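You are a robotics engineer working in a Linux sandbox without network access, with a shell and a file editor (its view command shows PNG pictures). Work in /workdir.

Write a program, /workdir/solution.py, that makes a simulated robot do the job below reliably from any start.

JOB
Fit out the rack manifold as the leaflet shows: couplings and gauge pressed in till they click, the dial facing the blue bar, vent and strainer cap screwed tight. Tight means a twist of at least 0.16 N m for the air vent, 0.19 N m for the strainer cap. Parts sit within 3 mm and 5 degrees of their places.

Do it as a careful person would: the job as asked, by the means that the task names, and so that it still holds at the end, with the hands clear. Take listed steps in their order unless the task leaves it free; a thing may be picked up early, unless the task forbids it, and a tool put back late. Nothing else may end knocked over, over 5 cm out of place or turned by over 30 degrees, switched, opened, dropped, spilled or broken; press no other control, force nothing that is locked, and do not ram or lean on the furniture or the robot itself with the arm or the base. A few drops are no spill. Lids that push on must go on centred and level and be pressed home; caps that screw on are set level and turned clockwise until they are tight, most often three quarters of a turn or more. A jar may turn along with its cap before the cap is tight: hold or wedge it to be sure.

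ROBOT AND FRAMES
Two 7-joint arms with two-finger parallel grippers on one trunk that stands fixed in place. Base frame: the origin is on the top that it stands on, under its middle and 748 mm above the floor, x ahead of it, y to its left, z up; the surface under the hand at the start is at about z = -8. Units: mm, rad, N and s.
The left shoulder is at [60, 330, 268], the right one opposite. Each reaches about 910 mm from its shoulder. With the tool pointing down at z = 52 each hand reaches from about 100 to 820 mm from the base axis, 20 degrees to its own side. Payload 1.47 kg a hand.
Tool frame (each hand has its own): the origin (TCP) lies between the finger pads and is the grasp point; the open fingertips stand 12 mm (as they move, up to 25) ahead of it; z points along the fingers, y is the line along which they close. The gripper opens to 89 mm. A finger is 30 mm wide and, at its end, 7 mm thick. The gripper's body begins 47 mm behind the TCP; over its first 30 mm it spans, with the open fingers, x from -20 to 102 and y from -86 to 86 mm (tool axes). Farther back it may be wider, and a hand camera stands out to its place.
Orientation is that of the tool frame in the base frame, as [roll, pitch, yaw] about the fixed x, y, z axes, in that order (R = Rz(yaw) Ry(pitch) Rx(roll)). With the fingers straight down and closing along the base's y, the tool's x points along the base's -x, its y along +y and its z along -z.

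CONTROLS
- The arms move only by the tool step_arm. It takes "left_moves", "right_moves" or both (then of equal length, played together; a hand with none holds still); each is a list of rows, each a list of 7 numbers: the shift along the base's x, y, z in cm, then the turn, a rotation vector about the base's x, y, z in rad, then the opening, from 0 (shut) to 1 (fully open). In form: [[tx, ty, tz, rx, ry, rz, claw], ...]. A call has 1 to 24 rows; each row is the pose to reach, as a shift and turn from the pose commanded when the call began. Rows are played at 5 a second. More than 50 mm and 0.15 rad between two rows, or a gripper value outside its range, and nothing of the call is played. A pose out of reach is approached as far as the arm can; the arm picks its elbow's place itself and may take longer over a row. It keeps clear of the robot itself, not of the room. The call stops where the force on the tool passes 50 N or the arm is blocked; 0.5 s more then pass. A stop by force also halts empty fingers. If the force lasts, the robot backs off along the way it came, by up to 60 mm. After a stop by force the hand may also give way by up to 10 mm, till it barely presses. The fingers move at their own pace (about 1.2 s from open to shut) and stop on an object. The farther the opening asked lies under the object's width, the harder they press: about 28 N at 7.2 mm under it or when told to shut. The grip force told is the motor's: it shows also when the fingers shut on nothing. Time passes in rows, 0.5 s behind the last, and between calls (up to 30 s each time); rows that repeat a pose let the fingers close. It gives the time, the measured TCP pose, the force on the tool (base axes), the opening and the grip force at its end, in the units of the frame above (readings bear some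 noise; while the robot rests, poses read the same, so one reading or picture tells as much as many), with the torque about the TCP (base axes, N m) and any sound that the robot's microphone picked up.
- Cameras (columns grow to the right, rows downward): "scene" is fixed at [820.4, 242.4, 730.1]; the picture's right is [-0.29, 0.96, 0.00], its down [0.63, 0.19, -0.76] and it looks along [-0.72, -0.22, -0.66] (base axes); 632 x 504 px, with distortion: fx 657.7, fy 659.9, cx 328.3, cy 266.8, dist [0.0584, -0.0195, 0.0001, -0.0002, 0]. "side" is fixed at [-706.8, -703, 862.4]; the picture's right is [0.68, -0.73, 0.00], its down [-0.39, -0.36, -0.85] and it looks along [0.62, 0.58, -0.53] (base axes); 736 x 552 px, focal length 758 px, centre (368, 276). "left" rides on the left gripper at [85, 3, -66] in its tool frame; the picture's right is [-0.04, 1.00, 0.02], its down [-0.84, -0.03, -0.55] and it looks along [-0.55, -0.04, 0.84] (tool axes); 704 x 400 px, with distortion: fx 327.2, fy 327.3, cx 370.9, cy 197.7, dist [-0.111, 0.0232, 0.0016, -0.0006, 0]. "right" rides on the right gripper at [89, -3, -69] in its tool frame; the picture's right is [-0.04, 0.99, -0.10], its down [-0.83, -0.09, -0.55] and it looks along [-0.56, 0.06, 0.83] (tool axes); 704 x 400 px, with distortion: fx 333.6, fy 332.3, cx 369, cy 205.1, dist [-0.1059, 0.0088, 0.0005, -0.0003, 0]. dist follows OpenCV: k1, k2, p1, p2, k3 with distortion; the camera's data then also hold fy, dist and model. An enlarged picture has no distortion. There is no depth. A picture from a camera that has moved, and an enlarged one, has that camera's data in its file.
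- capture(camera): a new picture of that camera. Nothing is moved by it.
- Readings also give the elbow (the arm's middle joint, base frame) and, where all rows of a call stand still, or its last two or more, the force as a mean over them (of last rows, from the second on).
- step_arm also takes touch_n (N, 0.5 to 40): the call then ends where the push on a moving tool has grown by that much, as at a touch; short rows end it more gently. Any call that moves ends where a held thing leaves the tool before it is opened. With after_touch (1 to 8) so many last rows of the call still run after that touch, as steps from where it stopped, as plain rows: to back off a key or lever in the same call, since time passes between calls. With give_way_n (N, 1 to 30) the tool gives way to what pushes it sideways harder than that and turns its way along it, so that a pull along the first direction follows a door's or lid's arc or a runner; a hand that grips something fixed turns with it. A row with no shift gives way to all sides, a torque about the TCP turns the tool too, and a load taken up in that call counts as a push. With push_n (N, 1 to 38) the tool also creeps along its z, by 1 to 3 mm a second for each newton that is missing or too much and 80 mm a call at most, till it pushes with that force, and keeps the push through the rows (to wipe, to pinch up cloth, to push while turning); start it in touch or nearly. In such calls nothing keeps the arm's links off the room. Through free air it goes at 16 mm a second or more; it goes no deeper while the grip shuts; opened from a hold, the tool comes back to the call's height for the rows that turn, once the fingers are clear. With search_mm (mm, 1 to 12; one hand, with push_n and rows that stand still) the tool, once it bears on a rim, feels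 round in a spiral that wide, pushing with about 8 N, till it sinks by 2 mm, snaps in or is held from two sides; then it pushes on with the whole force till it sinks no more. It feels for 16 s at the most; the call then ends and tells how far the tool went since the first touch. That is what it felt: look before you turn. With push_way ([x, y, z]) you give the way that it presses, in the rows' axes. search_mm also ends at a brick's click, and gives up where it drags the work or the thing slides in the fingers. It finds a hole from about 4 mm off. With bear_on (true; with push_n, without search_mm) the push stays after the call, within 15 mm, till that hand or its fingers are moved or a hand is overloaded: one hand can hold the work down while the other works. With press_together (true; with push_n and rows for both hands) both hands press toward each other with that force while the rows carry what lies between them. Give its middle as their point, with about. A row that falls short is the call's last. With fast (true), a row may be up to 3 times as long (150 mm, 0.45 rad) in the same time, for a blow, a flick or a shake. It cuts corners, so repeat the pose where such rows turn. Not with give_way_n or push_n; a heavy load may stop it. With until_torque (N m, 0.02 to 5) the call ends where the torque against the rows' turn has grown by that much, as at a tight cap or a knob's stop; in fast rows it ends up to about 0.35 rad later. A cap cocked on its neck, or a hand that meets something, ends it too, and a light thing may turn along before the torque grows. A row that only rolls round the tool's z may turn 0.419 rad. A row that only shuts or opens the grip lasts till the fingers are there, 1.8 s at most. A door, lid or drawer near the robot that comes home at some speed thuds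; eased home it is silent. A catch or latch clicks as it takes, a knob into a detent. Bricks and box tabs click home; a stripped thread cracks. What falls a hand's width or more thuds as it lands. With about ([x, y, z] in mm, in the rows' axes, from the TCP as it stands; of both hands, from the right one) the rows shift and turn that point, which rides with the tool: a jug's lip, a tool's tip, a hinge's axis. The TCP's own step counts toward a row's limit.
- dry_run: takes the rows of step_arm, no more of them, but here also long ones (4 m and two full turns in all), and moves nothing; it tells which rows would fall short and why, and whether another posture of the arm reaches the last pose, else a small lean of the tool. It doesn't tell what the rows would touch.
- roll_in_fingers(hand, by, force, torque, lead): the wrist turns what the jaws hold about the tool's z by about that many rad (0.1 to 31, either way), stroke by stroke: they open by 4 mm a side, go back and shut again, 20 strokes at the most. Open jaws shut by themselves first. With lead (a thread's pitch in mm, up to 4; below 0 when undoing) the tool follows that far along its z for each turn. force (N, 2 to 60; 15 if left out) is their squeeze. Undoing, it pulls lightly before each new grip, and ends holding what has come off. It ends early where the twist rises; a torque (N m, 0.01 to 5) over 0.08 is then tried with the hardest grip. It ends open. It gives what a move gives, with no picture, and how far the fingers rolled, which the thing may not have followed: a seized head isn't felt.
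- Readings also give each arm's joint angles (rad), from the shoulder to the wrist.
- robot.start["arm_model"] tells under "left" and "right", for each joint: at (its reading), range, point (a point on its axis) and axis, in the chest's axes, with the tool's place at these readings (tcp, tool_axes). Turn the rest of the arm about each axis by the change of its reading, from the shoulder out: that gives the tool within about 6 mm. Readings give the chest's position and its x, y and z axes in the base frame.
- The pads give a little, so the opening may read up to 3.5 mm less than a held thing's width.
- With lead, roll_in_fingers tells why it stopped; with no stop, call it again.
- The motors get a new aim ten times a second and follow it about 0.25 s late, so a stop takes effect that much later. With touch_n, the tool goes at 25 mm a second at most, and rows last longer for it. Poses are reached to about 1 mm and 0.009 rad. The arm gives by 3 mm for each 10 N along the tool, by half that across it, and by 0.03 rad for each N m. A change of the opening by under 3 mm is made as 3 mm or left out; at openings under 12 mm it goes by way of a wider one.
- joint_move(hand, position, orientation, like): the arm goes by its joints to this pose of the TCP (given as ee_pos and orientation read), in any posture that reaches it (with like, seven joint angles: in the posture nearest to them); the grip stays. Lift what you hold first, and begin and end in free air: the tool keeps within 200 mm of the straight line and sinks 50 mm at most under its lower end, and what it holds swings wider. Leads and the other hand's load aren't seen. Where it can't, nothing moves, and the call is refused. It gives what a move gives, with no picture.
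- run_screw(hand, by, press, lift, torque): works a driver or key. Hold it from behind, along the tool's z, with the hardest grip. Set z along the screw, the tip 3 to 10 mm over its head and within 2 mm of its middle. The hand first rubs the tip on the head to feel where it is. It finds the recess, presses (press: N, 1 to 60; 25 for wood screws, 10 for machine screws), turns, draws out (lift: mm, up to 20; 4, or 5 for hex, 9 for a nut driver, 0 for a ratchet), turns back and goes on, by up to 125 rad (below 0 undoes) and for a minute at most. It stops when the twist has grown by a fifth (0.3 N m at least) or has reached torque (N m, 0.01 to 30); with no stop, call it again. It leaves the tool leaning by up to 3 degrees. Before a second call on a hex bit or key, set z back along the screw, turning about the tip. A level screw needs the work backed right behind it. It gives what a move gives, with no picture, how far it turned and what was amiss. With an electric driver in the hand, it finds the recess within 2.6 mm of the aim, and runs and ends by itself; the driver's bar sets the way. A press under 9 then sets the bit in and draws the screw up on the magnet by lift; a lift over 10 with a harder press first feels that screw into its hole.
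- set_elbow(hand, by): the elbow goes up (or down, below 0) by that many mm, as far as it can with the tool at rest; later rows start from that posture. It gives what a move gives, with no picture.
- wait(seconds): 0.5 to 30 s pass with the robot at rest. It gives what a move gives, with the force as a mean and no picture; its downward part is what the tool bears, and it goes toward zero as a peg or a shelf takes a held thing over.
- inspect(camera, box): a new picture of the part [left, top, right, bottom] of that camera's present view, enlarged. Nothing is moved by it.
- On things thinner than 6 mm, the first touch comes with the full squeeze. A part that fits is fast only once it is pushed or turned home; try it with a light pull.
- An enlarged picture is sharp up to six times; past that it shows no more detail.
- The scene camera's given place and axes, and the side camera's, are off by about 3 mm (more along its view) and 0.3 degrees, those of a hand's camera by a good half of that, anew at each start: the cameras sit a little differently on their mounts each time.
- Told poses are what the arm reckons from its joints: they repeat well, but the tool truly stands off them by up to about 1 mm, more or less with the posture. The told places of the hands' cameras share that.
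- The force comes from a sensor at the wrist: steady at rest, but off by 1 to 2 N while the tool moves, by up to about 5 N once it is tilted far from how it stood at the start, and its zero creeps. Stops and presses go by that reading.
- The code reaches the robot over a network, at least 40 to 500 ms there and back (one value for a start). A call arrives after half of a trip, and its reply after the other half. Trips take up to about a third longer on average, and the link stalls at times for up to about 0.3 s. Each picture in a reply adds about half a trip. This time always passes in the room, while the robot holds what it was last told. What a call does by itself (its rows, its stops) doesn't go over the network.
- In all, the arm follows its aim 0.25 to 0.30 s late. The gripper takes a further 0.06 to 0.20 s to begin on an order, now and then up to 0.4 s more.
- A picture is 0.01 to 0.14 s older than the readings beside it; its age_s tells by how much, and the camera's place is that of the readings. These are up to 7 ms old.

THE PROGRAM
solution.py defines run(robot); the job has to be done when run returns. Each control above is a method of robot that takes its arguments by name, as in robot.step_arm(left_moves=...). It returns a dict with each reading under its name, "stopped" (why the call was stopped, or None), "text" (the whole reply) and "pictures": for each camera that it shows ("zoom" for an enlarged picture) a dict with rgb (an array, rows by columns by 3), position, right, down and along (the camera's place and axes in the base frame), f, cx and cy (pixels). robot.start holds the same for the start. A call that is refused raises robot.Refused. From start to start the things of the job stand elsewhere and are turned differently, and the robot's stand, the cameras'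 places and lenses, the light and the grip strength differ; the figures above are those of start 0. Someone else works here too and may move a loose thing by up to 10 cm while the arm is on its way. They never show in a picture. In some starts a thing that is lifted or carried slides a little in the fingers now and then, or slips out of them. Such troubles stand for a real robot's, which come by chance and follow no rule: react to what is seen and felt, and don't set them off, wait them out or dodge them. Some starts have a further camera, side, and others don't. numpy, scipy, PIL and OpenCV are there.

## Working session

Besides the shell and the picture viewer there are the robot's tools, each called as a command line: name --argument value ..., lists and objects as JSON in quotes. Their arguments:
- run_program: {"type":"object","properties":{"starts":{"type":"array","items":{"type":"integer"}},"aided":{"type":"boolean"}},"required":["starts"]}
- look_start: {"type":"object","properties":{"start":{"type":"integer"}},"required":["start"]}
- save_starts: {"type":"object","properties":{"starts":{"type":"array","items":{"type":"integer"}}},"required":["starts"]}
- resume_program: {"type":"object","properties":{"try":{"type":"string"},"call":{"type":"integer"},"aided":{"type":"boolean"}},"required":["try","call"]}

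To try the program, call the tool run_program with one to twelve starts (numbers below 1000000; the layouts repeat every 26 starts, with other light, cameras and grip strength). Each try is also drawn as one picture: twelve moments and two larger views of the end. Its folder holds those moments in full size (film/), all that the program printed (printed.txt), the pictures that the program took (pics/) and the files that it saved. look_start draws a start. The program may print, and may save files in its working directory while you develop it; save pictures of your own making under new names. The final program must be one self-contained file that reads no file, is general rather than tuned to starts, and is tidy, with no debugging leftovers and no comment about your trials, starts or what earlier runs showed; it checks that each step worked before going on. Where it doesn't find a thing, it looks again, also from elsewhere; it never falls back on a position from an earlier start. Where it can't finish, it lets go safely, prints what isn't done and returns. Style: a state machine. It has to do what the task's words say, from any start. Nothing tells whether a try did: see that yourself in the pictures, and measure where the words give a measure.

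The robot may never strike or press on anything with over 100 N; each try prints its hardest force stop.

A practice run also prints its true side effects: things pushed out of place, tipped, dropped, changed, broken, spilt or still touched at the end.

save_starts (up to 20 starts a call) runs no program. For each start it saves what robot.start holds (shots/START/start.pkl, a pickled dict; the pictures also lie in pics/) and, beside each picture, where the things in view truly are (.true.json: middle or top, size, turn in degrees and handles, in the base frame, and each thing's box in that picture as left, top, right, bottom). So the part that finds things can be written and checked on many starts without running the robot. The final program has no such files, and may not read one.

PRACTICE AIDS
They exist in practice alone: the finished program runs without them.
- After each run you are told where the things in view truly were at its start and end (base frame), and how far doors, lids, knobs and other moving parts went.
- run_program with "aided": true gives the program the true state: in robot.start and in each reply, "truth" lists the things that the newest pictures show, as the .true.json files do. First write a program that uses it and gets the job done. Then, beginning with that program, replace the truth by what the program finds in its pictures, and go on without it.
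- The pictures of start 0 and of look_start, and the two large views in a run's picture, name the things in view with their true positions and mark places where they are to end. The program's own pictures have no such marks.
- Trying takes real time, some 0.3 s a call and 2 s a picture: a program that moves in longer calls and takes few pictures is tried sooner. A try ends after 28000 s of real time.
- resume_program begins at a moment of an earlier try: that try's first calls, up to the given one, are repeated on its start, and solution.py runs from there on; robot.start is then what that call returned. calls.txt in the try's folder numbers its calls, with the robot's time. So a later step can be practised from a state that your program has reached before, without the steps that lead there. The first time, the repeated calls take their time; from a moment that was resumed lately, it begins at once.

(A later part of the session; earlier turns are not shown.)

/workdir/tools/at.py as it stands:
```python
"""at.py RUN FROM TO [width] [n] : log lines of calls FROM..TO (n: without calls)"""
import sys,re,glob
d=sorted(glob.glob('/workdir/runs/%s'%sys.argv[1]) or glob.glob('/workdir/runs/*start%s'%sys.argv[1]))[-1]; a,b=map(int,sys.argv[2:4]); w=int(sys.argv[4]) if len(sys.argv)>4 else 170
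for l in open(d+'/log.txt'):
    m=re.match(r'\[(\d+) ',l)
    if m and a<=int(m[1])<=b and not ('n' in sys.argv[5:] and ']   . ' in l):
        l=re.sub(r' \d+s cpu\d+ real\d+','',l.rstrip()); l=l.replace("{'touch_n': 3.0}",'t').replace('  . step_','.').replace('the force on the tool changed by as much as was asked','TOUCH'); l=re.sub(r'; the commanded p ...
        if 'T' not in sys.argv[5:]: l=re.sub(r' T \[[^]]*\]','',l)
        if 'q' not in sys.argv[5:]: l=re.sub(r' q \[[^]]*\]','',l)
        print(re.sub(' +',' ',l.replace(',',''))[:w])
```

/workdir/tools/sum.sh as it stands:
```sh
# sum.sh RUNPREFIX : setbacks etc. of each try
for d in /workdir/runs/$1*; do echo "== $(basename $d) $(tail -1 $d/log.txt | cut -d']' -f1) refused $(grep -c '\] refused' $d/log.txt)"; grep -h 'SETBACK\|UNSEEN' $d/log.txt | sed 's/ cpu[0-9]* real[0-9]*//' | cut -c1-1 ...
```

run_program --starts '[246,247,248,249,250,251,252,253,254,255,256,260]'

```text
start 246: the program ran to its end; ended at 2291 s after 999 calls; force stops 0; side effects: none; picture: runs/045_start246/film.png
truly, at the start (base frame, mm): mesh strainer middle [452.0, -82.0, 17.0], turned 33.0 degrees; blue port coupling middle [92.0, 31.0, 4.0], turned -110.0 degrees; blue port coupling middle [186.0, -189.0, 4.0], turned -49.0 degrees; blue port coupling middle [194.0, -80.0, 4.0], turned 80.0 degrees; red port coupling middle [129.0, -115.0, 4.0], turned -92.0 degrees; red port coupling middle [253.0, 15.0, 4.0], turned 35.0 degrees; red port coupling middle [191.0, 278.0, 4.0], turned -123.0 degrees; strainer cap middle [509.0, -307.0, 5.0], turned -121.0 degrees; air vent middle [349.0, -496.0, 6.0], turned -158.0 degrees; push-in gauge middle [182.0, -279.0, 4.0], turned 30.0 degrees;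 manifold leaflet middle [637.0, -101.0, 129.0], turned -85.0 degrees; thread tape roll middle [596.0, 249.0, 1.0], turned -120.0 degrees
truly, at the end (base frame, mm): mesh strainer middle [308.0, -220.0, 66.0], turned 18.0 degrees; blue port coupling middle [300.0, -151.0, 71.0], turned -76.0 degrees; blue port coupling middle [294.0, -100.0, 71.0], turned -178.0 degrees; blue port coupling middle [288.0, -49.0, 71.0], turned -152.0 degrees; red port coupling middle [349.0, -42.0, 71.0], turned 123.0 degrees; red port coupling middle [355.0, -93.0, 71.0], turned -55.0 degrees; red port coupling middle [361.0, -143.0, 72.0], turned -63.0 degrees; strainer cap middle [308.0, -220.0, 83.0], turned 10.0 degrees; air vent middle [316.0, -289.0, 77.0], turned -42.0 degrees; push-in gauge middle [374.0, -250.0, 83.0], turned -83.0 degrees
Not done: vent (the air vent was not found)

start 247: the program ran to its end; ended at 1170 s after 583 calls; force stops 1, the hardest at 50 N; side effects: none; picture: runs/045_start247/film.png
truly, at the start (base frame, mm): mesh strainer middle [244.0, 314.0, 20.0], turned -82.0 degrees; blue port coupling middle [205.0, 286.0, 7.0], turned 142.0 degrees; blue port coupling middle [585.0, 240.0, 7.0], turned 81.0 degrees; blue port coupling middle [360.0, 411.0, 7.0], turned 171.0 degrees; red port coupling middle [308.0, 349.0, 7.0], turned 103.0 degrees; red port coupling middle [525.0, 466.0, 7.0], turned 31.0 degrees; red port coupling middle [484.0, 621.0, 7.0], turned 160.0 degrees; strainer cap middle [112.0, -148.0, 8.0], turned 137.0 degrees; air vent middle [17.0, 120.0, 9.0], turned -130.0 degrees; push-in gauge middle [178.0, 213.0, 6.0], turned 17.0 degrees; manifold leaflet middle [559.0, 20.0, 126.0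], turned -140.0 degrees
truly, at the end (base frame, mm): mesh strainer middle [303.0, 182.0, 69.0], turned -107.0 degrees; blue port coupling middle [356.0, 229.0, 74.0], turned 108.0 degrees; blue port coupling middle [395.0, 263.0, 74.0], turned -161.0 degrees; blue port coupling middle [434.0, 298.0, 74.0], turned 67.0 degrees; red port coupling middle [437.0, 217.0, 74.0], turned -93.0 degrees; red port coupling middle [398.0, 182.0, 74.0], turned -116.0 degrees; red port coupling middle [476.0, 251.0, 74.0], turned 67.0 degrees; strainer cap middle [303.0, 182.0, 87.0], turned -66.0 degrees; air vent middle [250.0, 135.0, 77.0], turned -82.0 degrees; push-in gauge middle [317.0, 110.0, 87.0], turned -138.0 degrees

start 248: the program ran to its end; ended at 1322 s after 589 calls; force stops 0; side effects: none; picture: runs/045_start248/film.png
truly, at the start (base frame, mm): mesh strainer middle [126.0, -523.0, 20.0], turned -22.0 degrees; blue port coupling middle [319.0, 237.0, 6.0], turned 52.0 degrees; blue port coupling middle [184.0, -156.0, 6.0], turned 26.0 degrees; blue port coupling middle [209.0, 89.0, 6.0], turned 177.0 degrees; red port coupling middle [400.0, -36.0, 6.0], turned -159.0 degrees; red port coupling middle [498.0, 108.0, 6.0], turned -170.0 degrees; red port coupling middle [395.0, -222.0, 6.0], turned 177.0 degrees; strainer cap middle [463.0, -524.0, 7.0], turned 44.0 degrees; air vent middle [397.0, -401.0, 9.0], turned -27.0 degrees; push-in gauge middle [186.0, -259.0, 6.0], turned -37.0 degrees; manifold leaflet middle [565.0, -203.0, 129.0], turned -96.0 degrees
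truly, at the end (base frame, mm): blue port coupling middle [272.0, -195.0, 76.0], turned 153.0 degrees; blue port coupling middle [282.0, -89.0, 77.0], turned -162.0 degrees; blue port coupling middle [277.0, -142.0, 76.0], turned 122.0 degrees; red port coupling middle [341.0, -148.0, 76.0], turned 174.0 degrees; red port coupling middle [346.0, -95.0, 76.0], turned 40.0 degrees; red port coupling middle [335.0, -201.0, 76.0], turned 170.0 degrees; strainer cap middle [265.0, -267.0, 89.0], turned -24.0 degrees; air vent middle [258.0, -339.0, 78.0], turned 63.0 degrees; push-in gauge middle [326.0, -312.0, 88.0], turned -96.0 degrees

start 249: the program ran to its end; ended at 1203 s after 541 calls; force stops 0; side effects: none; picture: runs/045_start249/film.png
truly, at the start (base frame, mm): mesh strainer middle [169.0, -222.0, 23.0], turned -40.0 degrees; blue port coupling middle [538.0, -4.0, 10.0], turned 25.0 degrees; blue port coupling middle [397.0, -79.0, 27.0], turned -122.0 degrees; blue port coupling middle [426.0, 61.0, 10.0], turned -44.0 degrees; red port coupling middle [182.0, 91.0, 10.0], turned 46.0 degrees; red port coupling middle [195.0, 244.0, 10.0], turned 37.0 degrees; red port coupling middle [460.0, -43.0, 10.0], turned 45.0 degrees; strainer cap middle [208.0, -297.0, 11.0], turned 39.0 degrees; air vent middle [429.0, -283.0, 12.0], turned 84.0 degrees; push-in gauge middle [443.0, -163.0, 9.0], turned -124.0 degrees; manifold leaflet middle [616.0, -285.0, 123.0], turned -89.0 degrees; thread tape roll middle [692.0, 199.0, 6.0], turned -79.0 degrees; parts carton middle [636.0, 317.0, 40.0], turned -51.0 degrees
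truly, at the end (base frame, mm): mesh strainer middle [291.0, -259.0, 74.0], turned -18.0 degrees; blue port coupling middle [294.0, -78.0, 80.0], turned -157.0 degrees; blue port coupling middle [292.0, -186.0, 80.0], turned -150.0 degrees; blue port coupling middle [293.0, -133.0, 80.0], turned 88.0 degrees; red port coupling middle [358.0, -133.0, 80.0], turned 179.0 degrees; red port coupling middle [357.0, -187.0, 80.0], turned 0.0 degrees; red port coupling middle [359.0, -79.0, 80.0], turned 30.0 degrees; strainer cap middle [291.0, -259.0, 93.0], turned -139.0 degrees; air vent middle [290.0, -333.0, 82.0], turned -44.0 degrees; push-in gauge middle [356.0, -300.0, 92.0], turned -91.0 degrees

start 250: the program ran to its end; ended at 1107 s after 533 calls; force stops 1, the hardest at 50 N; side effects: none; picture: runs/045_start250/film.png
truly, at the start (base frame, mm): mesh strainer middle [355.0, -315.0, 24.0], turned 60.0 degrees; blue port coupling middle [351.0, 114.0, 10.0], turned 167.0 degrees; blue port coupling middle [166.0, -253.0, 10.0], turned -29.0 degrees; blue port coupling middle [343.0, -35.0, 10.0], turned -146.0 degrees; red port coupling middle [257.0, 78.0, 10.0], turned -149.0 degrees; red port coupling middle [435.0, -79.0, 10.0], turned -58.0 degrees; red port coupling middle [229.0, -180.0, 10.0], turned 145.0 degrees; strainer cap middle [705.0, -353.0, 11.0], turned -141.0 degrees; air vent middle [751.0, -428.0, 12.0], turned -55.0 degrees; push-in gauge middle [572.0, -604.0, 10.0], turned 108.0 degrees; manifold leaflet middle [612.0, -20.0, 129.0], turned -50.0 degrees
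truly, at the end (base frame, mm): mesh strainer middle [430.0, -277.0, 76.0], turned 62.0 degrees; blue port coupling middle [339.0, -186.0, 81.0], turned 58.0 degrees; blue port coupling middle [378.0, -224.0, 81.0], turned 58.0 degrees; blue port coupling middle [300.0, -147.0, 81.0], turned -179.0 degrees; red port coupling middle [346.0, -101.0, 81.0], turned 43.0 degrees; red port coupling middle [385.0, -139.0, 81.0], turned 45.0 degrees; red port coupling middle [424.0, -178.0, 81.0], turned -158.0 degrees; strainer cap middle [430.0, -277.0, 95.0], turned 30.0 degrees; air vent middle [483.0, -330.0, 83.0], turned -100.0 degrees; push-in gauge middle [505.0, -258.0, 94.0], turned -45.0 degrees

start 251: the program ran to its end; ended at 2132 s after 956 calls; force stops 0; side effects: none; picture: runs/045_start251/film.png
truly, at the start (base frame, mm): mesh strainer middle [155.0, -577.0, 16.0], turned -96.0 degrees; blue port coupling middle [360.0, -281.0, 2.0], turned -111.0 degrees; blue port coupling middle [425.0, 136.0, 2.0], turned 152.0 degrees; blue port coupling middle [220.0, -128.0, 2.0], turned -156.0 degrees; red port coupling middle [377.0, -190.0, 2.0], turned -53.0 degrees; red port coupling middle [192.0, -1.0, 2.0], turned 46.0 degrees; red port coupling middle [431.0, -61.0, 2.0], turned 158.0 degrees; strainer cap middle [167.0, -354.0, 3.0], turned -16.0 degrees; air vent middle [72.0, -469.0, 4.0], turned -114.0 degrees; push-in gauge middle [388.0, -446.0, 1.0], turned -23.0 degrees; thread tape roll middle [618.0, 24.0, -1.0], turned -102.0 degrees; parts carton middle [607.0, 182.0, 34.0], turned -107.0 degrees; manifold leaflet middle [590.0, -336.0, 120.0], turned -97.0 degrees
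truly, at the end (base frame, mm): mesh strainer middle [259.0, -374.0, 67.0], turned -54.0 degrees; blue port coupling middle [257.0, -300.0, 73.0], turned -29.0 degrees; blue port coupling middle [256.0, -191.0, 73.0], turned 68.0 degrees; blue port coupling middle [257.0, -245.0, 73.0], turned 142.0 degrees; red port coupling middle [323.0, -299.0, 73.0], turned 145.0 degrees; red port coupling middle [322.0, -244.0, 73.0], turned 156.0 degrees; red port coupling middle [322.0, -190.0, 73.0], turned -24.0 degrees; strainer cap middle [258.0, -374.0, 86.0], turned -40.0 degrees; air vent middle [125.0, -383.0, 4.0], turned -3.0 degrees; push-in gauge middle [324.0, -413.0, 86.0], turned -90.0 degrees
Not done: vent (the air vent has moved)

start 252: the program ran to its end; ended at 1579 s after 720 calls; force stops 0; side effects: none; picture: runs/045_start252/film.png
truly, at the start (base frame, mm): mesh strainer middle [381.0, 84.0, 19.0], turned -79.0 degrees; blue port coupling middle [226.0, 99.0, 6.0], turned 107.0 degrees; blue port coupling middle [669.0, 536.0, 6.0], turned 122.0 degrees; blue port coupling middle [558.0, 320.0, 6.0], turned 109.0 degrees; red port coupling middle [557.0, 618.0, 6.0], turned -159.0 degrees; red port coupling middle [510.0, 216.0, 6.0], turned -93.0 degrees; red port coupling middle [282.0, 317.0, 6.0], turned -150.0 degrees; strainer cap middle [686.0, 377.0, 7.0], turned 0.0 degrees; air vent middle [134.0, 60.0, 9.0], turned 106.0 degrees; push-in gauge middle [187.0, 259.0, 6.0], turned -34.0 degrees; manifold leaflet middle [593.0, 83.0, 134.0], turned -130.0 degrees
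truly, at the end (base frame, mm): mesh strainer middle [322.0, 225.0, 68.0], turned 84.0 degrees; blue port coupling middle [367.0, 280.0, 74.0], turned -109.0 degrees; blue port coupling middle [399.0, 320.0, 74.0], turned 52.0 degrees; blue port coupling middle [432.0, 360.0, 74.0], turned 94.0 degrees; red port coupling middle [448.0, 282.0, 74.0], turned -105.0 degrees; red port coupling middle [480.0, 321.0, 74.0], turned 24.0 degrees; red port coupling middle [415.0, 241.0, 74.0], turned -104.0 degrees; strainer cap middle [322.0, 225.0, 86.0], turned -159.0 degrees; air vent middle [278.0, 171.0, 76.0], turned -22.0 degrees; push-in gauge middle [347.0, 157.0, 86.0], turned -129.0 degrees

start 253: the program ran to its end; ended at 1309 s after 637 calls; force stops 0; side effects: none; picture: runs/045_start253/film.png
truly, at the start (base frame, mm): mesh strainer middle [247.0, 339.0, 23.0], turned 57.0 degrees; blue port coupling middle [624.0, 621.0, 10.0], turned 87.0 degrees; blue port coupling middle [612.0, 300.0, 10.0], turned -48.0 degrees; blue port coupling middle [544.0, 209.0, 10.0], turned 24.0 degrees; red port coupling middle [377.0, 517.0, 10.0], turned -103.0 degrees; red port coupling middle [468.0, 403.0, 10.0], turned 152.0 degrees; red port coupling middle [502.0, 483.0, 10.0], turned -176.0 degrees; strainer cap middle [76.0, -63.0, 11.0], turned 37.0 degrees; air vent middle [54.0, 96.0, 12.0], turned 40.0 degrees; push-in gauge middle [340.0, 405.0, 9.0], turned 113.0 degrees; manifold leaflet middle [615.0, 58.0, 127.0], turned -147.0 degrees
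truly, at the end (base frame, mm): mesh strainer middle [320.0, 224.0, 74.0], turned 74.0 degrees; blue port coupling middle [458.0, 340.0, 80.0], turned 92.0 degrees; blue port coupling middle [376.0, 271.0, 80.0], turned -120.0 degrees; blue port coupling middle [417.0, 305.0, 80.0], turned 116.0 degrees; red port coupling middle [499.0, 290.0, 80.0], turned 64.0 degrees; red port coupling middle [417.0, 222.0, 80.0], turned -108.0 degrees; red port coupling middle [458.0, 256.0, 80.0], turned -73.0 degrees; strainer cap middle [320.0, 224.0, 93.0], turned -137.0 degrees; air vent middle [264.0, 177.0, 82.0], turned 103.0 degrees; push-in gauge middle [332.0, 149.0, 92.0], turned -140.0 degrees

start 254: the program ran to its end; ended at 1235 s after 601 calls; force stops 0; side effects: none; picture: runs/045_start254/film.png
truly, at the start (base frame, mm): mesh strainer middle [202.0, 251.0, 24.0], turned 53.0 degrees; blue port coupling middle [619.0, 259.0, 11.0], turned -126.0 degrees; blue port coupling middle [262.0, 389.0, 11.0], turned 152.0 degrees; blue port coupling middle [454.0, 148.0, 11.0], turned -65.0 degrees; red port coupling middle [350.0, 416.0, 11.0], turned 52.0 degrees; red port coupling middle [756.0, 446.0, 11.0], turned 125.0 degrees; red port coupling middle [750.0, 326.0, 11.0], turned 118.0 degrees; strainer cap middle [330.0, 321.0, 12.0], turned -121.0 degrees; air vent middle [39.0, 202.0, 13.0], turned 9.0 degrees; push-in gauge middle [353.0, 69.0, 10.0], turned -81.0 degrees; manifold leaflet middle [614.0, 54.0, 141.0], turned -138.0 degrees
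truly, at the end (base frame, mm): mesh strainer middle [312.0, 189.0, 73.0], turned 51.0 degrees; blue port coupling middle [441.0, 305.0, 78.0], turned 68.0 degrees; blue port coupling middle [403.0, 271.0, 78.0], turned -93.0 degrees; blue port coupling middle [365.0, 236.0, 78.0], turned -63.0 degrees; red port coupling middle [483.0, 259.0, 78.0], turned -101.0 degrees; red port coupling middle [445.0, 224.0, 79.0], turned -118.0 degrees; red port coupling middle [406.0, 190.0, 78.0], turned -101.0 degrees; strainer cap middle [312.0, 189.0, 90.0], turned 164.0 degrees; air vent middle [260.0, 142.0, 80.0], turned -13.0 degrees; push-in gauge middle [326.0, 118.0, 90.0], turned -138.0 degrees

start 255: the program ran to its end; ended at 1578 s after 745 calls; force stops 0; side effects: none; picture: runs/045_start255/film.png
truly, at the start (base frame, mm): mesh strainer middle [501.0, -308.0, 19.0], turned 79.0 degrees; blue port coupling middle [350.0, 71.0, 5.0], turned -133.0 degrees; blue port coupling middle [85.0, 139.0, 5.0], turned -82.0 degrees; blue port coupling middle [158.0, -236.0, 5.0], turned 45.0 degrees; red port coupling middle [428.0, -355.0, 5.0], turned -141.0 degrees; red port coupling middle [250.0, 145.0, 5.0], turned -102.0 degrees; red port coupling middle [364.0, 1.0, 5.0], turned -160.0 degrees; strainer cap middle [258.0, -190.0, 6.0], turned -121.0 degrees; air vent middle [463.0, -178.0, 7.0], turned 175.0 degrees; push-in gauge middle [412.0, -105.0, 5.0], turned -114.0 degrees; manifold leaflet middle [640.0, -60.0, 122.0], turned -53.0 degrees; thread tape roll middle [443.0, 287.0, 1.0], turned -88.0 degrees
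truly, at the end (base frame, mm): mesh strainer middle [366.0, -236.0, 69.0], turned 73.0 degrees; blue port coupling middle [251.0, -97.0, 75.0], turned 175.0 degrees; blue port coupling middle [319.0, -179.0, 75.0], turned 25.0 degrees; blue port coupling middle [285.0, -138.0, 75.0], turned 145.0 degrees; red port coupling middle [368.0, -139.0, 75.0], turned 27.0 degrees; red port coupling middle [300.0, -56.0, 75.0], turned 129.0 degrees; red port coupling middle [335.0, -97.0, 75.0], turned 56.0 degrees; strainer cap middle [365.0, -236.0, 88.0], turned 28.0 degrees; air vent middle [412.0, -292.0, 77.0], turned 131.0 degrees; push-in gauge middle [440.0, -225.0, 87.0], turned -51.0 degrees

start 256: the program ran to its end; ended at 1323 s after 551 calls; force stops 2, the hardest at 50 N; side effects: none; picture: runs/045_start256/film.png
truly, at the start (base frame, mm): mesh strainer middle [162.0, -595.0, 22.0], turned -172.0 degrees; blue port coupling middle [154.0, 67.0, 9.0], turned -32.0 degrees; blue port coupling middle [194.0, -276.0, 9.0], turned -77.0 degrees; blue port coupling middle [387.0, -56.0, 9.0], turned -100.0 degrees; red port coupling middle [28.0, -161.0, 9.0], turned 148.0 degrees; red port coupling middle [216.0, 179.0, 9.0], turned -140.0 degrees; red port coupling middle [421.0, 41.0, 9.0], turned -122.0 degrees; strainer cap middle [173.0, -470.0, 10.0], turned 108.0 degrees; air vent middle [460.0, -535.0, 11.0], turned 103.0 degrees; push-in gauge middle [367.0, -469.0, 8.0], turned -94.0 degrees; manifold leaflet middle [580.0, -201.0, 139.0], turned -101.0 degrees; thread tape roll middle [703.0, 74.0, 5.0], turned -145.0 degrees; parts carton middle [673.0, 212.0, 39.0], turned -97.0 degrees
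truly, at the end (base frame, mm): mesh strainer middle [249.0, -301.0, 72.0], turned -44.0 degrees; blue port coupling middle [257.0, -231.0, 77.0], turned 155.0 degrees; blue port coupling middle [264.0, -179.0, 77.0], turned 174.0 degrees; blue port coupling middle [269.0, -126.0, 78.0], turned 60.0 degrees; red port coupling middle [326.0, -186.0, 77.0], turned -164.0 degrees; red port coupling middle [320.0, -238.0, 77.0], turned -53.0 degrees; red port coupling middle [332.0, -133.0, 77.0], turned 38.0 degrees; strainer cap middle [249.0, -302.0, 90.0], turned -91.0 degrees; air vent middle [241.0, -373.0, 79.0], turned -150.0 degrees; push-in gauge middle [308.0, -347.0, 89.0], turned -96.0 degrees

start 260: the program ran to its end; ended at 1373 s after 666 calls; force stops 0; side effects: none; picture: runs/045_start260/film.png
truly, at the start (base frame, mm): mesh strainer middle [165.0, -204.0, 16.0], turned 114.0 degrees; blue port coupling middle [120.0, 71.0, 3.0], turned 153.0 degrees; blue port coupling middle [263.0, 164.0, 3.0], turned 79.0 degrees; blue port coupling middle [106.0, -14.0, 3.0], turned 46.0 degrees; red port coupling middle [319.0, 253.0, 3.0], turned 46.0 degrees; red port coupling middle [269.0, 379.0, 3.0], turned 96.0 degrees; red port coupling middle [39.0, 236.0, 3.0], turned 109.0 degrees; strainer cap middle [97.0, -213.0, 4.0], turned -113.0 degrees; air vent middle [200.0, -343.0, 5.0], turned -55.0 degrees; push-in gauge middle [62.0, -134.0, 2.0], turned -7.0 degrees; manifold leaflet middle [481.0, -8.0, 128.0], turned -95.0 degrees; thread tape roll middle [577.0, 299.0, -1.0], turned -106.0 degrees
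truly, at the end (base frame, mm): blue port coupling middle [193.0, -88.0, 69.0], turned 121.0 degrees; blue port coupling middle [188.0, -38.0, 69.0], turned 54.0 degrees; blue port coupling middle [183.0, 13.0, 70.0], turned -146.0 degrees; red port coupling middle [244.0, 19.0, 69.0], turned 48.0 degrees; red port coupling middle [249.0, -32.0, 69.0], turned -45.0 degrees; red port coupling middle [254.0, -82.0, 69.0], turned 31.0 degrees; strainer cap middle [200.0, -157.0, 82.0], turned -20.0 degrees; air vent middle [206.0, -226.0, 71.0], turned 92.0 degrees; push-in gauge middle [264.0, -188.0, 81.0], turned -85.0 degrees
```

```bash
cd /workdir; sh tools/sum.sh 045 14
```

```text
== 045_start246 [998 2291s cpu492 real2241 refused 1
[299 621s] SETBACK Setback the right arm was stopped: stopped (right hand): the held thing left the tool; the commanded pose is no
[460 994s] SETBACK Setback the air vent has moved
[480 1055s] SETBACK Setback the air vent has slipped out
[619 1391s] SETBACK Setback the air vent was not found
[760 1727s] SETBACK Setback the air vent was not found
[863 1990s] SETBACK Setback the gauge sits 9 mm off in the fingers
[881 2024s] SETBACK Setback the left arm was stopped on its way
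[906 2097s] SETBACK Setback the left arm was stopped: stopped (left hand): the held thing left the tool; the commanded pose is now
== 045_start247 [583 1170s cpu123 real1295 refused 0
[317 596s] SETBACK NoWay no room for the right arm
== 045_start248 [589 1321s cpu153 real1403 refused 0
[236 517s] SETBACK Misplaced the left jaws read 11 mm instead of 23 mm
== 045_start249 [541 1203s cpu133 real1288 refused 0
== 045_start250 [533 1107s cpu133 real1238 refused 0
== 045_start251 [956 2132s cpu428 real2066 refused 0
[78 199s] SETBACK Misplaced the right jaws read 12 mm instead of 24 mm
[151 352s] UNSEEN
[151 352s] SETBACK Misplaced the red coupling is not where it was
[323 677s] SETBACK Misplaced the left hand met something on its way down
[354 757s] SETBACK Misplaced the right hand met something on its way down
[402 878s] SETBACK Setback the left arm was stopped: stopped (left hand): the held thing left the tool; the commanded pose is now 
[490 1071s] SETBACK Misplaced the right hand met something on its way down
[715 1575s] UNSEEN
[732 1607s] SETBACK Misplaced the air vent is not where it was
[768 1681s] SETBACK Setback the right arm was stopped on its way
[791 1725s] SETBACK Misplaced no hand can get at the air vent
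[814 1786s] SETBACK Misplaced no hand can get at the air vent
[845 1892s] SETBACK Setback the right arm was stopped on its way
[870 1960s] SETBACK Setback the air vent has moved
== 045_start252 [720 1578s cpu225 real1639 refused 0
[330 643s] SETBACK Setback the right arm was stopped on its way
[475 988s] SETBACK Setback the left arm was stopped: stopped (left hand): the held thing left the tool; the commanded pose is now 
[499 1059s] UNSEEN
[501 1063s] SETBACK Setback the air vent has moved
[507 1078s] SETBACK Misplaced the right jaws read 19 mm instead of 27 mm
[524 1122s] SETBACK Setback the air vent has moved
[534 1146s] SETBACK Setback the air vent has moved
[541 1161s] SETBACK Misplaced the left jaws read 16 mm instead of 27 mm
[577 1251s] SETBACK Setback the air vent sits 7 mm off in the fingers
[658 1457s] SETBACK Setback the gauge has moved
== 045_start253 [637 1309s cpu171 real1385 refused 0
[262 507s] SETBACK Misplaced the left jaws read 11 mm instead of 23 mm
[476 948s] SETBACK NoWay no clear way for the left arm
[477 955s] SETBACK NoWay no clear way for the left arm
== 045_start254 [601 1235s cpu142 real1358 refused 0
[458 922s] SETBACK Setback the air vent has moved
[462 930s] SETBACK Setback the air vent has moved
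== 045_start255 [745 1578s cpu231 real1680 refused 0
[66 173s] SETBACK Misplaced the strainer cap does not stand on its rim
[111 289s] SETBACK Misplaced the right jaws read 11 mm instead of 23 mm
[508 1038s] SETBACK Misplaced the strainer cap does not stand on its rim
== 045_start256 [551 1323s cpu117 real1362 refused 0
== 045_start260 [666 1373s cpu149 real1461 refused 0
```

```bash
cd /workdir; python3 tools/at.py 246 455 500 190 | head -80
```

```text
[455] . l [308.8 -219.6 102.8] F [-0.4 0.3 -0.3] w 52.5 0.0
[456] . l [309.2 -219.9 156.6] F [-0.4 -0.2 -0.3] w 52.5 0.0
[456] STATE step_done cap
[456] STATE choose cap
[456] PLAN air vent [ 353.8 -494.75 6.91] lying left vent cost 5.73 z [-0.56 0.13 -0.82] x [ 0.8 -0.18 -0.57] open 43.68
[456] STATE pick vent
[457] . l [309.2 -220.1 156.5] F [-0.5 -0.1 -0.2] w 43.3 0.1
[458] . joint l [310.2 -218.9 356.7] F [-0.5 0.4 0.1] w 43.3 0.1
[459] . joint l [336.3 -477.3 96.3] F [-0.5 -0.2 -0.7] w 43.3 0.1
[460] TRUE air vent [ 348.51 -496.58 6.91]
[460] SETBACK Setback the air vent has moved
[460] STATE recover vent
[461] . l [336.4 -477.5 97.1] F [-0.5 -0.1 -0.7] w 43.3 0.0
[461] STATE choose vent
[461] PLAN air vent [ 348.51 -496.58 6.91] lying left vent cost 6.24 z [-0.69 0.15 -0.71] x [-0.69 0.15 0.71] open 43.68
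[461] STATE pick vent
[462] . joint l [664.9 -290.0 280.5] F [0.2 -0.7 -0.5] w 43.3 0.1
[463] . joint l [513.4 -404.0 162.3] F [-0.2 -0.4 -0.6] w 43.3 0.0
[464] . joint l [335.5 -478.9 98.5] F [-0.1 -0.2 -0.2] w 43.3 0.0
[465] TRUE air vent [ 347.44 -492.13 6.91]
[466] . l [335.2 -474.1 99.0] F [-0.2 -0.2 -0.9] w 43.3 0.1
[467] . l t [335.1 -473.6 42.6] F [0.1 -0.6 -0.4] w 43.3 0.1
[468] . l t [335.0 -474.2 31.0] F [-0.1 -0.5 -0.2] w 43.3 0.1
[469] . l t [335.2 -474.5 25.4] F [-0.3 -0.1 0.1] w 43.3 0.1 9: TOUCH 
[469] BENCH error -1.57
[470] . l t [335.1 -473.0 27.1] F [-0.4 -0.4 -0.4] w 43.3 0.1
[471] . l [335.1 -473.1 27.1] F [-0.3 -0.5 -0.2] w 26.3 27.7
[471] TAKE miss [ 1.7 -0.05 0.69] width 26.3 26.68
[472] . l [334.4 -473.0 98.5] F [0.1 -0.4 -1.2] w 26.3 27.7
[472] STATE insert vent
[472] refused [ 0.61 0.76 0.45 1.37 0.54 1.09 -1.78] joint_move was refused: it found no way there; nothing moved
[473] . l [383.9 -343.5 96.1] F [-0.2 0.0 -1.2] w 26.3 27.7
[474] . l [332.4 -274.9 169.6] F [-0.6 0.4 -0.9] w 26.3 27.5
[475] HELD slip -1.8 air vent [ 315. -288.91 148.04]
[476] . l t [333.4 -275.4 122.1] F [-0.2 0.3 -0.5] w 26.3 28.0
[477] . l t [333.2 -275.1 110.3] F [-0.6 0.1 -0.7] w 26.3 27.8
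[478] HELD slip 0.0 air vent [ 315.78 -289.06 88.72]
[479] . l t [333.2 -275.2 105.8] F [-0.4 0.2 -1.0] w 26.3 27.8 7: TOUCH 
[479] SET air vent depth 3.39 short 6.47 [-0.01 0.19 6.5 ]
[480] . l {'search_mm': 4 'push_n': 8 'push_way': [0 0 -1]} [350.2 -271.5 104.0] F [-0.5 0.2 -0.1] w 14.4 0.0 4: the held thing left the tool {'the left tool went since the first touch': [17
[480] SETBACK Setback the air vent has slipped out
[480] STATE recover vent
[481] . l [350.5 -270.9 103.7] F [-0.5 0.0 0.3] w 36.3 0.0
[482] . l [350.5 -270.6 169.8] F [-0.8 0.1 0.3] w 36.3 0.1
[482] STATE find vent
[483] . joint l [343.6 -255.7 184.1] F [-0.5 0.0 -0.1] w 36.3 0.0
[485] . joint l [361.0 -252.1 219.5] F [-0.7 0.4 0.5] w 36.3 0.1
[487] . joint l [639.2 153.1 311.8] F [-0.1 -0.1 -0.2] w 36.3 0.0
[488] . joint l [528.5 594.6 397.5] F [-0.9 -0.2 0.0] w 36.3 0.0
[489] . joint l [163.1 772.6 474.2] F [-0.8 -0.1 0.2] w 36.3 0.0
[490] . joint l [-150.5 617.6 536.7] F [-0.2 0.0 0.0] w 36.3 0.0
[491] . joint r [127.7 -706.0 338.8] F [-0.8 -0.4 -0.5] w 32.6 0.1
[492] . joint r [359.3 -327.1 148.0] F [-0.6 -0.7 -1.0] w 32.6 0.1
[494] . joint r [349.3 -245.4 148.2] F [-1.0 -0.6 -0.1] w 32.6 0.1
[496] . joint r [340.6 -254.7 152.2] F [-0.9 -0.2 -0.4] w 32.6 0.1
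[497] . joint r [332.8 -261.1 156.1] F [-0.8 -0.3 -0.3] w 32.6 0.0
[499] . joint r [163.7 -684.3 349.9] F [-0.6 -0.1 -0.7] w 32.6 0.0
[500] . joint r [-277.0 -449.3 537.1] F [-0.7 -0.4 -0.5] w 32.6 0.1
```

```bash
cd /workdir; cat src/60_manifold.py | sed -n 1,166p; grep 'IN PORT' runs/*04*/log.txt | cut -c1-150
```

```text
# ----------------------------------------------------------------------------
# The manifold
# ----------------------------------------------------------------------------
# Its frame lies on the bench: x runs along the bars toward the gauge's end, y toward the red bar.
# Each port: the middle and the radius of its mouth, at scale 1.
PORTS = {
    "red 1": (-100, 30, 60.5, 6.7), "red 2": (-50, 30, 60.5, 6.7), "red 3": (0, 30, 60.5, 6.7),
    "blue 1": (-100, -30, 60.5, 6.7), "blue 2": (-50, -30, 60.5, 6.7), "blue 3": (0, -30, 60.5, 6.7),
    "vent": (136, -30, 60.5, 6.1), "gauge": (104.3, 30, 60.5, 6.7), "well": (68, -30, 81.2, 13.0),
}


class Manifold:
    def __init__(self, x, y, z, yaw, scale):
        self.numbers = np.array([x, y, z, yaw, scale], float)
        self.pose, self.scale = pose_of(turn(yaw * UP), [x, y, z]), scale

    def at(self, points):
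        return carry(self.pose, np.asarray(points, float) * self.scale)

    def raised(self, by):
        return Manifold(*self.numbers + [0, 0, by, 0, 0])

    def mouth(self, port):
        return self.at(PORTS["well" if port in ("strainer", "cap") else port][:3])

    def coloured_solids(self):
        """The bars with their end caps, straps, feet and bosses, and the two holders that belong to it."""
        boxes = []
        for colour, v in (("red", 30), ("blue", -30)):
            boxes += [((-127, v - 18, 38), (163, v + 18, 44), "grey"), ((-127, v - 18, 0), (163, v + 18, 38), colour),
                      ((-140, v - 19, 0), (-127, v + 19, 45), colour), ((163, v - 19, 0), (176, v + 19, 45), colour)]
        for u in (-76, 34):
            boxes += [((u - 5, -50, 0), (u + 5, 50, 46), "grey"), ((u - 11, -71, 0), (u + 11, 71, 9), "dark")]
        solids = [(Box(self.pose, *np.multiply(corners, self.scale)), colour) for *corners, colour in boxes]
        for name, (u, v, top, _) in PORTS.items():
            radius = self.scale * (17 if name == "well" else 12.5)
            solids.append((Drum(self.at([u, v, 30]), self.at([u, v, top]), radius), "grey"))
        for middle, half in (((-280, -19.5, 0), (73, 46, 16)), ((304, 30, 0), (60, 23, 16))):
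            half = np.multiply(half, self.scale)
            solids.append((Box(self.pose, middle - half, middle + half), "dark"))
        return solids


def dark_spots(view, height):
    """Places on a level plane where the picture shows a small dark hole in a bright rim."""
    pitch = 1.25
    corners = view.on_level(view.size * [[0, 0], [1, 0], [0, 1], [1, 1]], height)[:, :2]
    low, high = (np.clip(bound, [-100, -850], [1050, 850]) for bound in (corners.min(0), corners.max(0)))
    if (high - low).min() < 100:
        return np.empty((0, 2))
    places = lattice(low, high, pitch, height)
    grey = np.log(view.flat(view.grey, places, 255) + 25)
    rim = cv2.morphologyEx(grey, cv2.MORPH_CLOSE, disc(7))
    _, _, stats, centres = cv2.connectedComponentsWithStats(((rim - grey > 0.7) & (rim > 4.7)).astype(np.uint8))
    width, length, area = stats[:, 2:].T * [[pitch], [pitch], [pitch ** 2]]
    good = (np.minimum(width, length) > 7) & (np.maximum(width, length) < 19) & (area > 0.58 * width * length)
    return low + centres[good, ::-1] * pitch


def find_manifold(view, bench):
    """The manifold whose pattern of ports and end caps fits the picture best, and how well it does."""
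    height = bench + PORTS["vent"][2]
    spots = dark_spots(view, height) @ [1, 1j]
    model = np.array([complex(u, v) for name, (u, v, _, _) in PORTS.items() if name != "well"])
    a, b = np.nonzero(~np.eye(len(spots), dtype=bool))
    warm, cool, _ = view.tones()
    red, blue = ramp(warm - np.maximum(cool, 0), 0.4, 0.7), ramp(cool, 0.2, 0.4) * ramp(cool - warm, 0.3, 0.6)
    best, best_score = None, 0.0
    for first, second in ((0, 5), (2, 3), (1, 7), (4, 6)):
        factor = (spots[b] - spots[a]) / (model[second] - model[first])
        fits = np.abs(np.abs(factor) - 1.03) < 0.14
        for origin, stretch in zip((spots[a] - factor * model[first])[fits], factor[fits]):
            misses = np.abs((origin + stretch * model)[:, None] - spots).min(1)
            if (misses < 5).sum() < 5:
                continue
            guess = Manifold(origin.real, origin.imag, height - PORTS["vent"][2] * abs(stretch),
                             np.angle(stretch), abs(stretch))
            score = ramp(misses, 7, 3).sum()
            for shown, v in ((red, 30), (blue, -30)):
                for u in (-134, 171):
                    cap = guess.at([(u + du, v + dv, 45) for du in (-3, 0, 3) for dv in (-8, 8)])
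                    score += sample(shown, view.project(cap)).max()
            if score > best_score:
                best, best_score = guess, score
    return best, best_score


def fit_circle(points):
    """Centre, radius and spread of a circle through level points; strays count little."""
    weights = np.ones(len(points))
    for _ in range(5):
        terms = np.c_[2 * points, np.ones(len(points))] * weights[:, None]
        *centre, rest = np.linalg.lstsq(terms, (points ** 2).sum(1) * weights, rcond=None)[0]
        radius = np.sqrt(max(rest + np.dot(centre, centre), 0))
        misses = np.abs(norm(points - centre) - radius)
        weights = 1 / (1 + (misses / (0.1 + 2 * np.median(misses))) ** 2)
    return np.array(centre), radius, np.percentile(misses, 80)


def see_mouth(view, manifold, port):
    """Where the picture shows the middle of an empty port's mouth, on the mouth's level; or None."""
    centre, radius = manifold.mouth(port), PORTS[port][3] * manifold.scale
    ways = np.array([level(angle) for angle in around(36)])
    steps = np.linspace(0, radius + 7, 60)
    if not view.shows(centre + ways * (radius + 2), 2).all() or unit(view.eye - centre)[2] < 0.6:
        return None
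    for _ in range(3):
        rays = sample(view.grey, view.project(centre + ways[:, None] * steps[:, None]))
        dark, bright = np.percentile(rays[:, steps < radius], 25), np.median(rays.max(1))
        edge = dark + 0.3 * (bright - dark)
        first = (rays > edge).argmax(1)
        rows = np.flatnonzero(first)
        if bright < 1.8 * dark + 20 or len(rows) < 27:
            return None
        before, after = rays[rows, first[rows] - 1], rays[rows, first[rows]]
        reach = steps[1] * (first[rows] - (after - edge) / (after - before))
        shift, found, spread = fit_circle(ways[rows, :2] * reach[:, None])
        centre = centre + [*shift, 0]
    grain = view.depth(centre) / view.focal[0]
    good = abs(found - radius) < 0.8 + 0.8 * grain and spread < 0.2 + 0.25 * grain
    DBG.note("mouth", port=port, r=found / manifold.scale, spread=spread, grain=grain, good=good)  #DBG
    return centre if good and norm(centre - manifold.mouth(port)) < 7 else None


def correction_of(numbers):
    return pose_of(turn(numbers[3:]), numbers[:3])


def adjust(manifold, views, glimpses, height_doubt):
    """Fits the manifold and the true seat of each camera to the mouths that the pictures show.

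    `glimpses` holds, for some views, the manifold as that view alone suggests it.
    Corrects the views; gives the manifold and the correction of each camera.
    """
    cameras = sorted({view.camera for view in views})
    doubt = np.array([[1.2, 1.2, 1.8, 0.003, 0.003, 0.003]]) * [[1 if camera in HANDS else 2] for camera in cameras]
    corrections = {}
    for _ in range(2):
        sights = []
        for view in views:
            seen = {port: see_mouth(view, glimpses.get(view, manifold), port) for port in PORTS}
            seen = {port: place for port, place in seen.items() if place is not None}
            if len(seen) >= 3:
                sights.append((view, np.array([PORTS[port][:3] for port in seen]),
                               unit(carry(inverse(view.pose), list(seen.values())))))

        def misfit(numbers):
            guess, seats = Manifold(*numbers[:5]), numbers[5:].reshape(-1, 6)
            rows = [seats.ravel(), (numbers[:5] - manifold.numbers) / [20, 20, height_doubt, 0.1, 0.1]]
            for view, mouths, rays in sights:
                k = cameras.index(view.camera)
                local = carry(inverse(view.told @ correction_of(seats[k] * doubt[k])), guess.at(mouths))
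                miss = local - rays * norm(local)[:, None]
                noise = 0.12 + 0.25 * local[:, 2].mean() / view.focal[0]
                rows += [(miss - miss.mean(0)).ravel() / noise, miss.mean(0) / (0.15 + 0.001 * norm(local).mean())]
                view.miss = miss @ view.told[:3, :3].T; view.mouths = mouths  #DBG
            return np.concatenate(rows)

        start = np.r_[manifold.numbers, np.zeros(doubt.size)]
        numbers = least_squares(misfit, start, loss="soft_l1", f_scale=1.5, x_scale="jac", max_nfev=15).x
        manifold, glimpses = Manifold(*numbers[:5]), {}
        corrections = dict(zip(cameras, map(correction_of, numbers[5:].reshape(-1, 6) * doubt)))
        for view in views:
            view.pose = view.told @ corrections[view.camera]
    return manifold, corrections
runs/040_start220/log.txt:[320 603s cpu93 real498] IN PORT (np.float64(1.0), np.float64(0.9983295549457105), np.float64(0.00994566501299315))
runs/040_start220/log.txt:[352 667s cpu95 real535] IN PORT (np.float64(1.0), np.float64(0.998066943949297), np.float64(0.00014153029632905793))
runs/040_start220/log.txt:[384 731s cpu98 real578] IN PORT (np.float64(1.0), np.float64(0.9952272998448872), np.float64(9.449562957713205e-05))
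runs/043_start226/log.txt:[472 1029s cpu224 real1051] IN PORT (np.float64(1.0), np.float64(0.0), np.float64(0.02456442987752285))
runs/044_start235/log.txt:[513 1088s cpu197 real1249] IN PORT (np.float64(1.0), np.float64(0.966730173850917), np.float64(0.025726435152374206))
```

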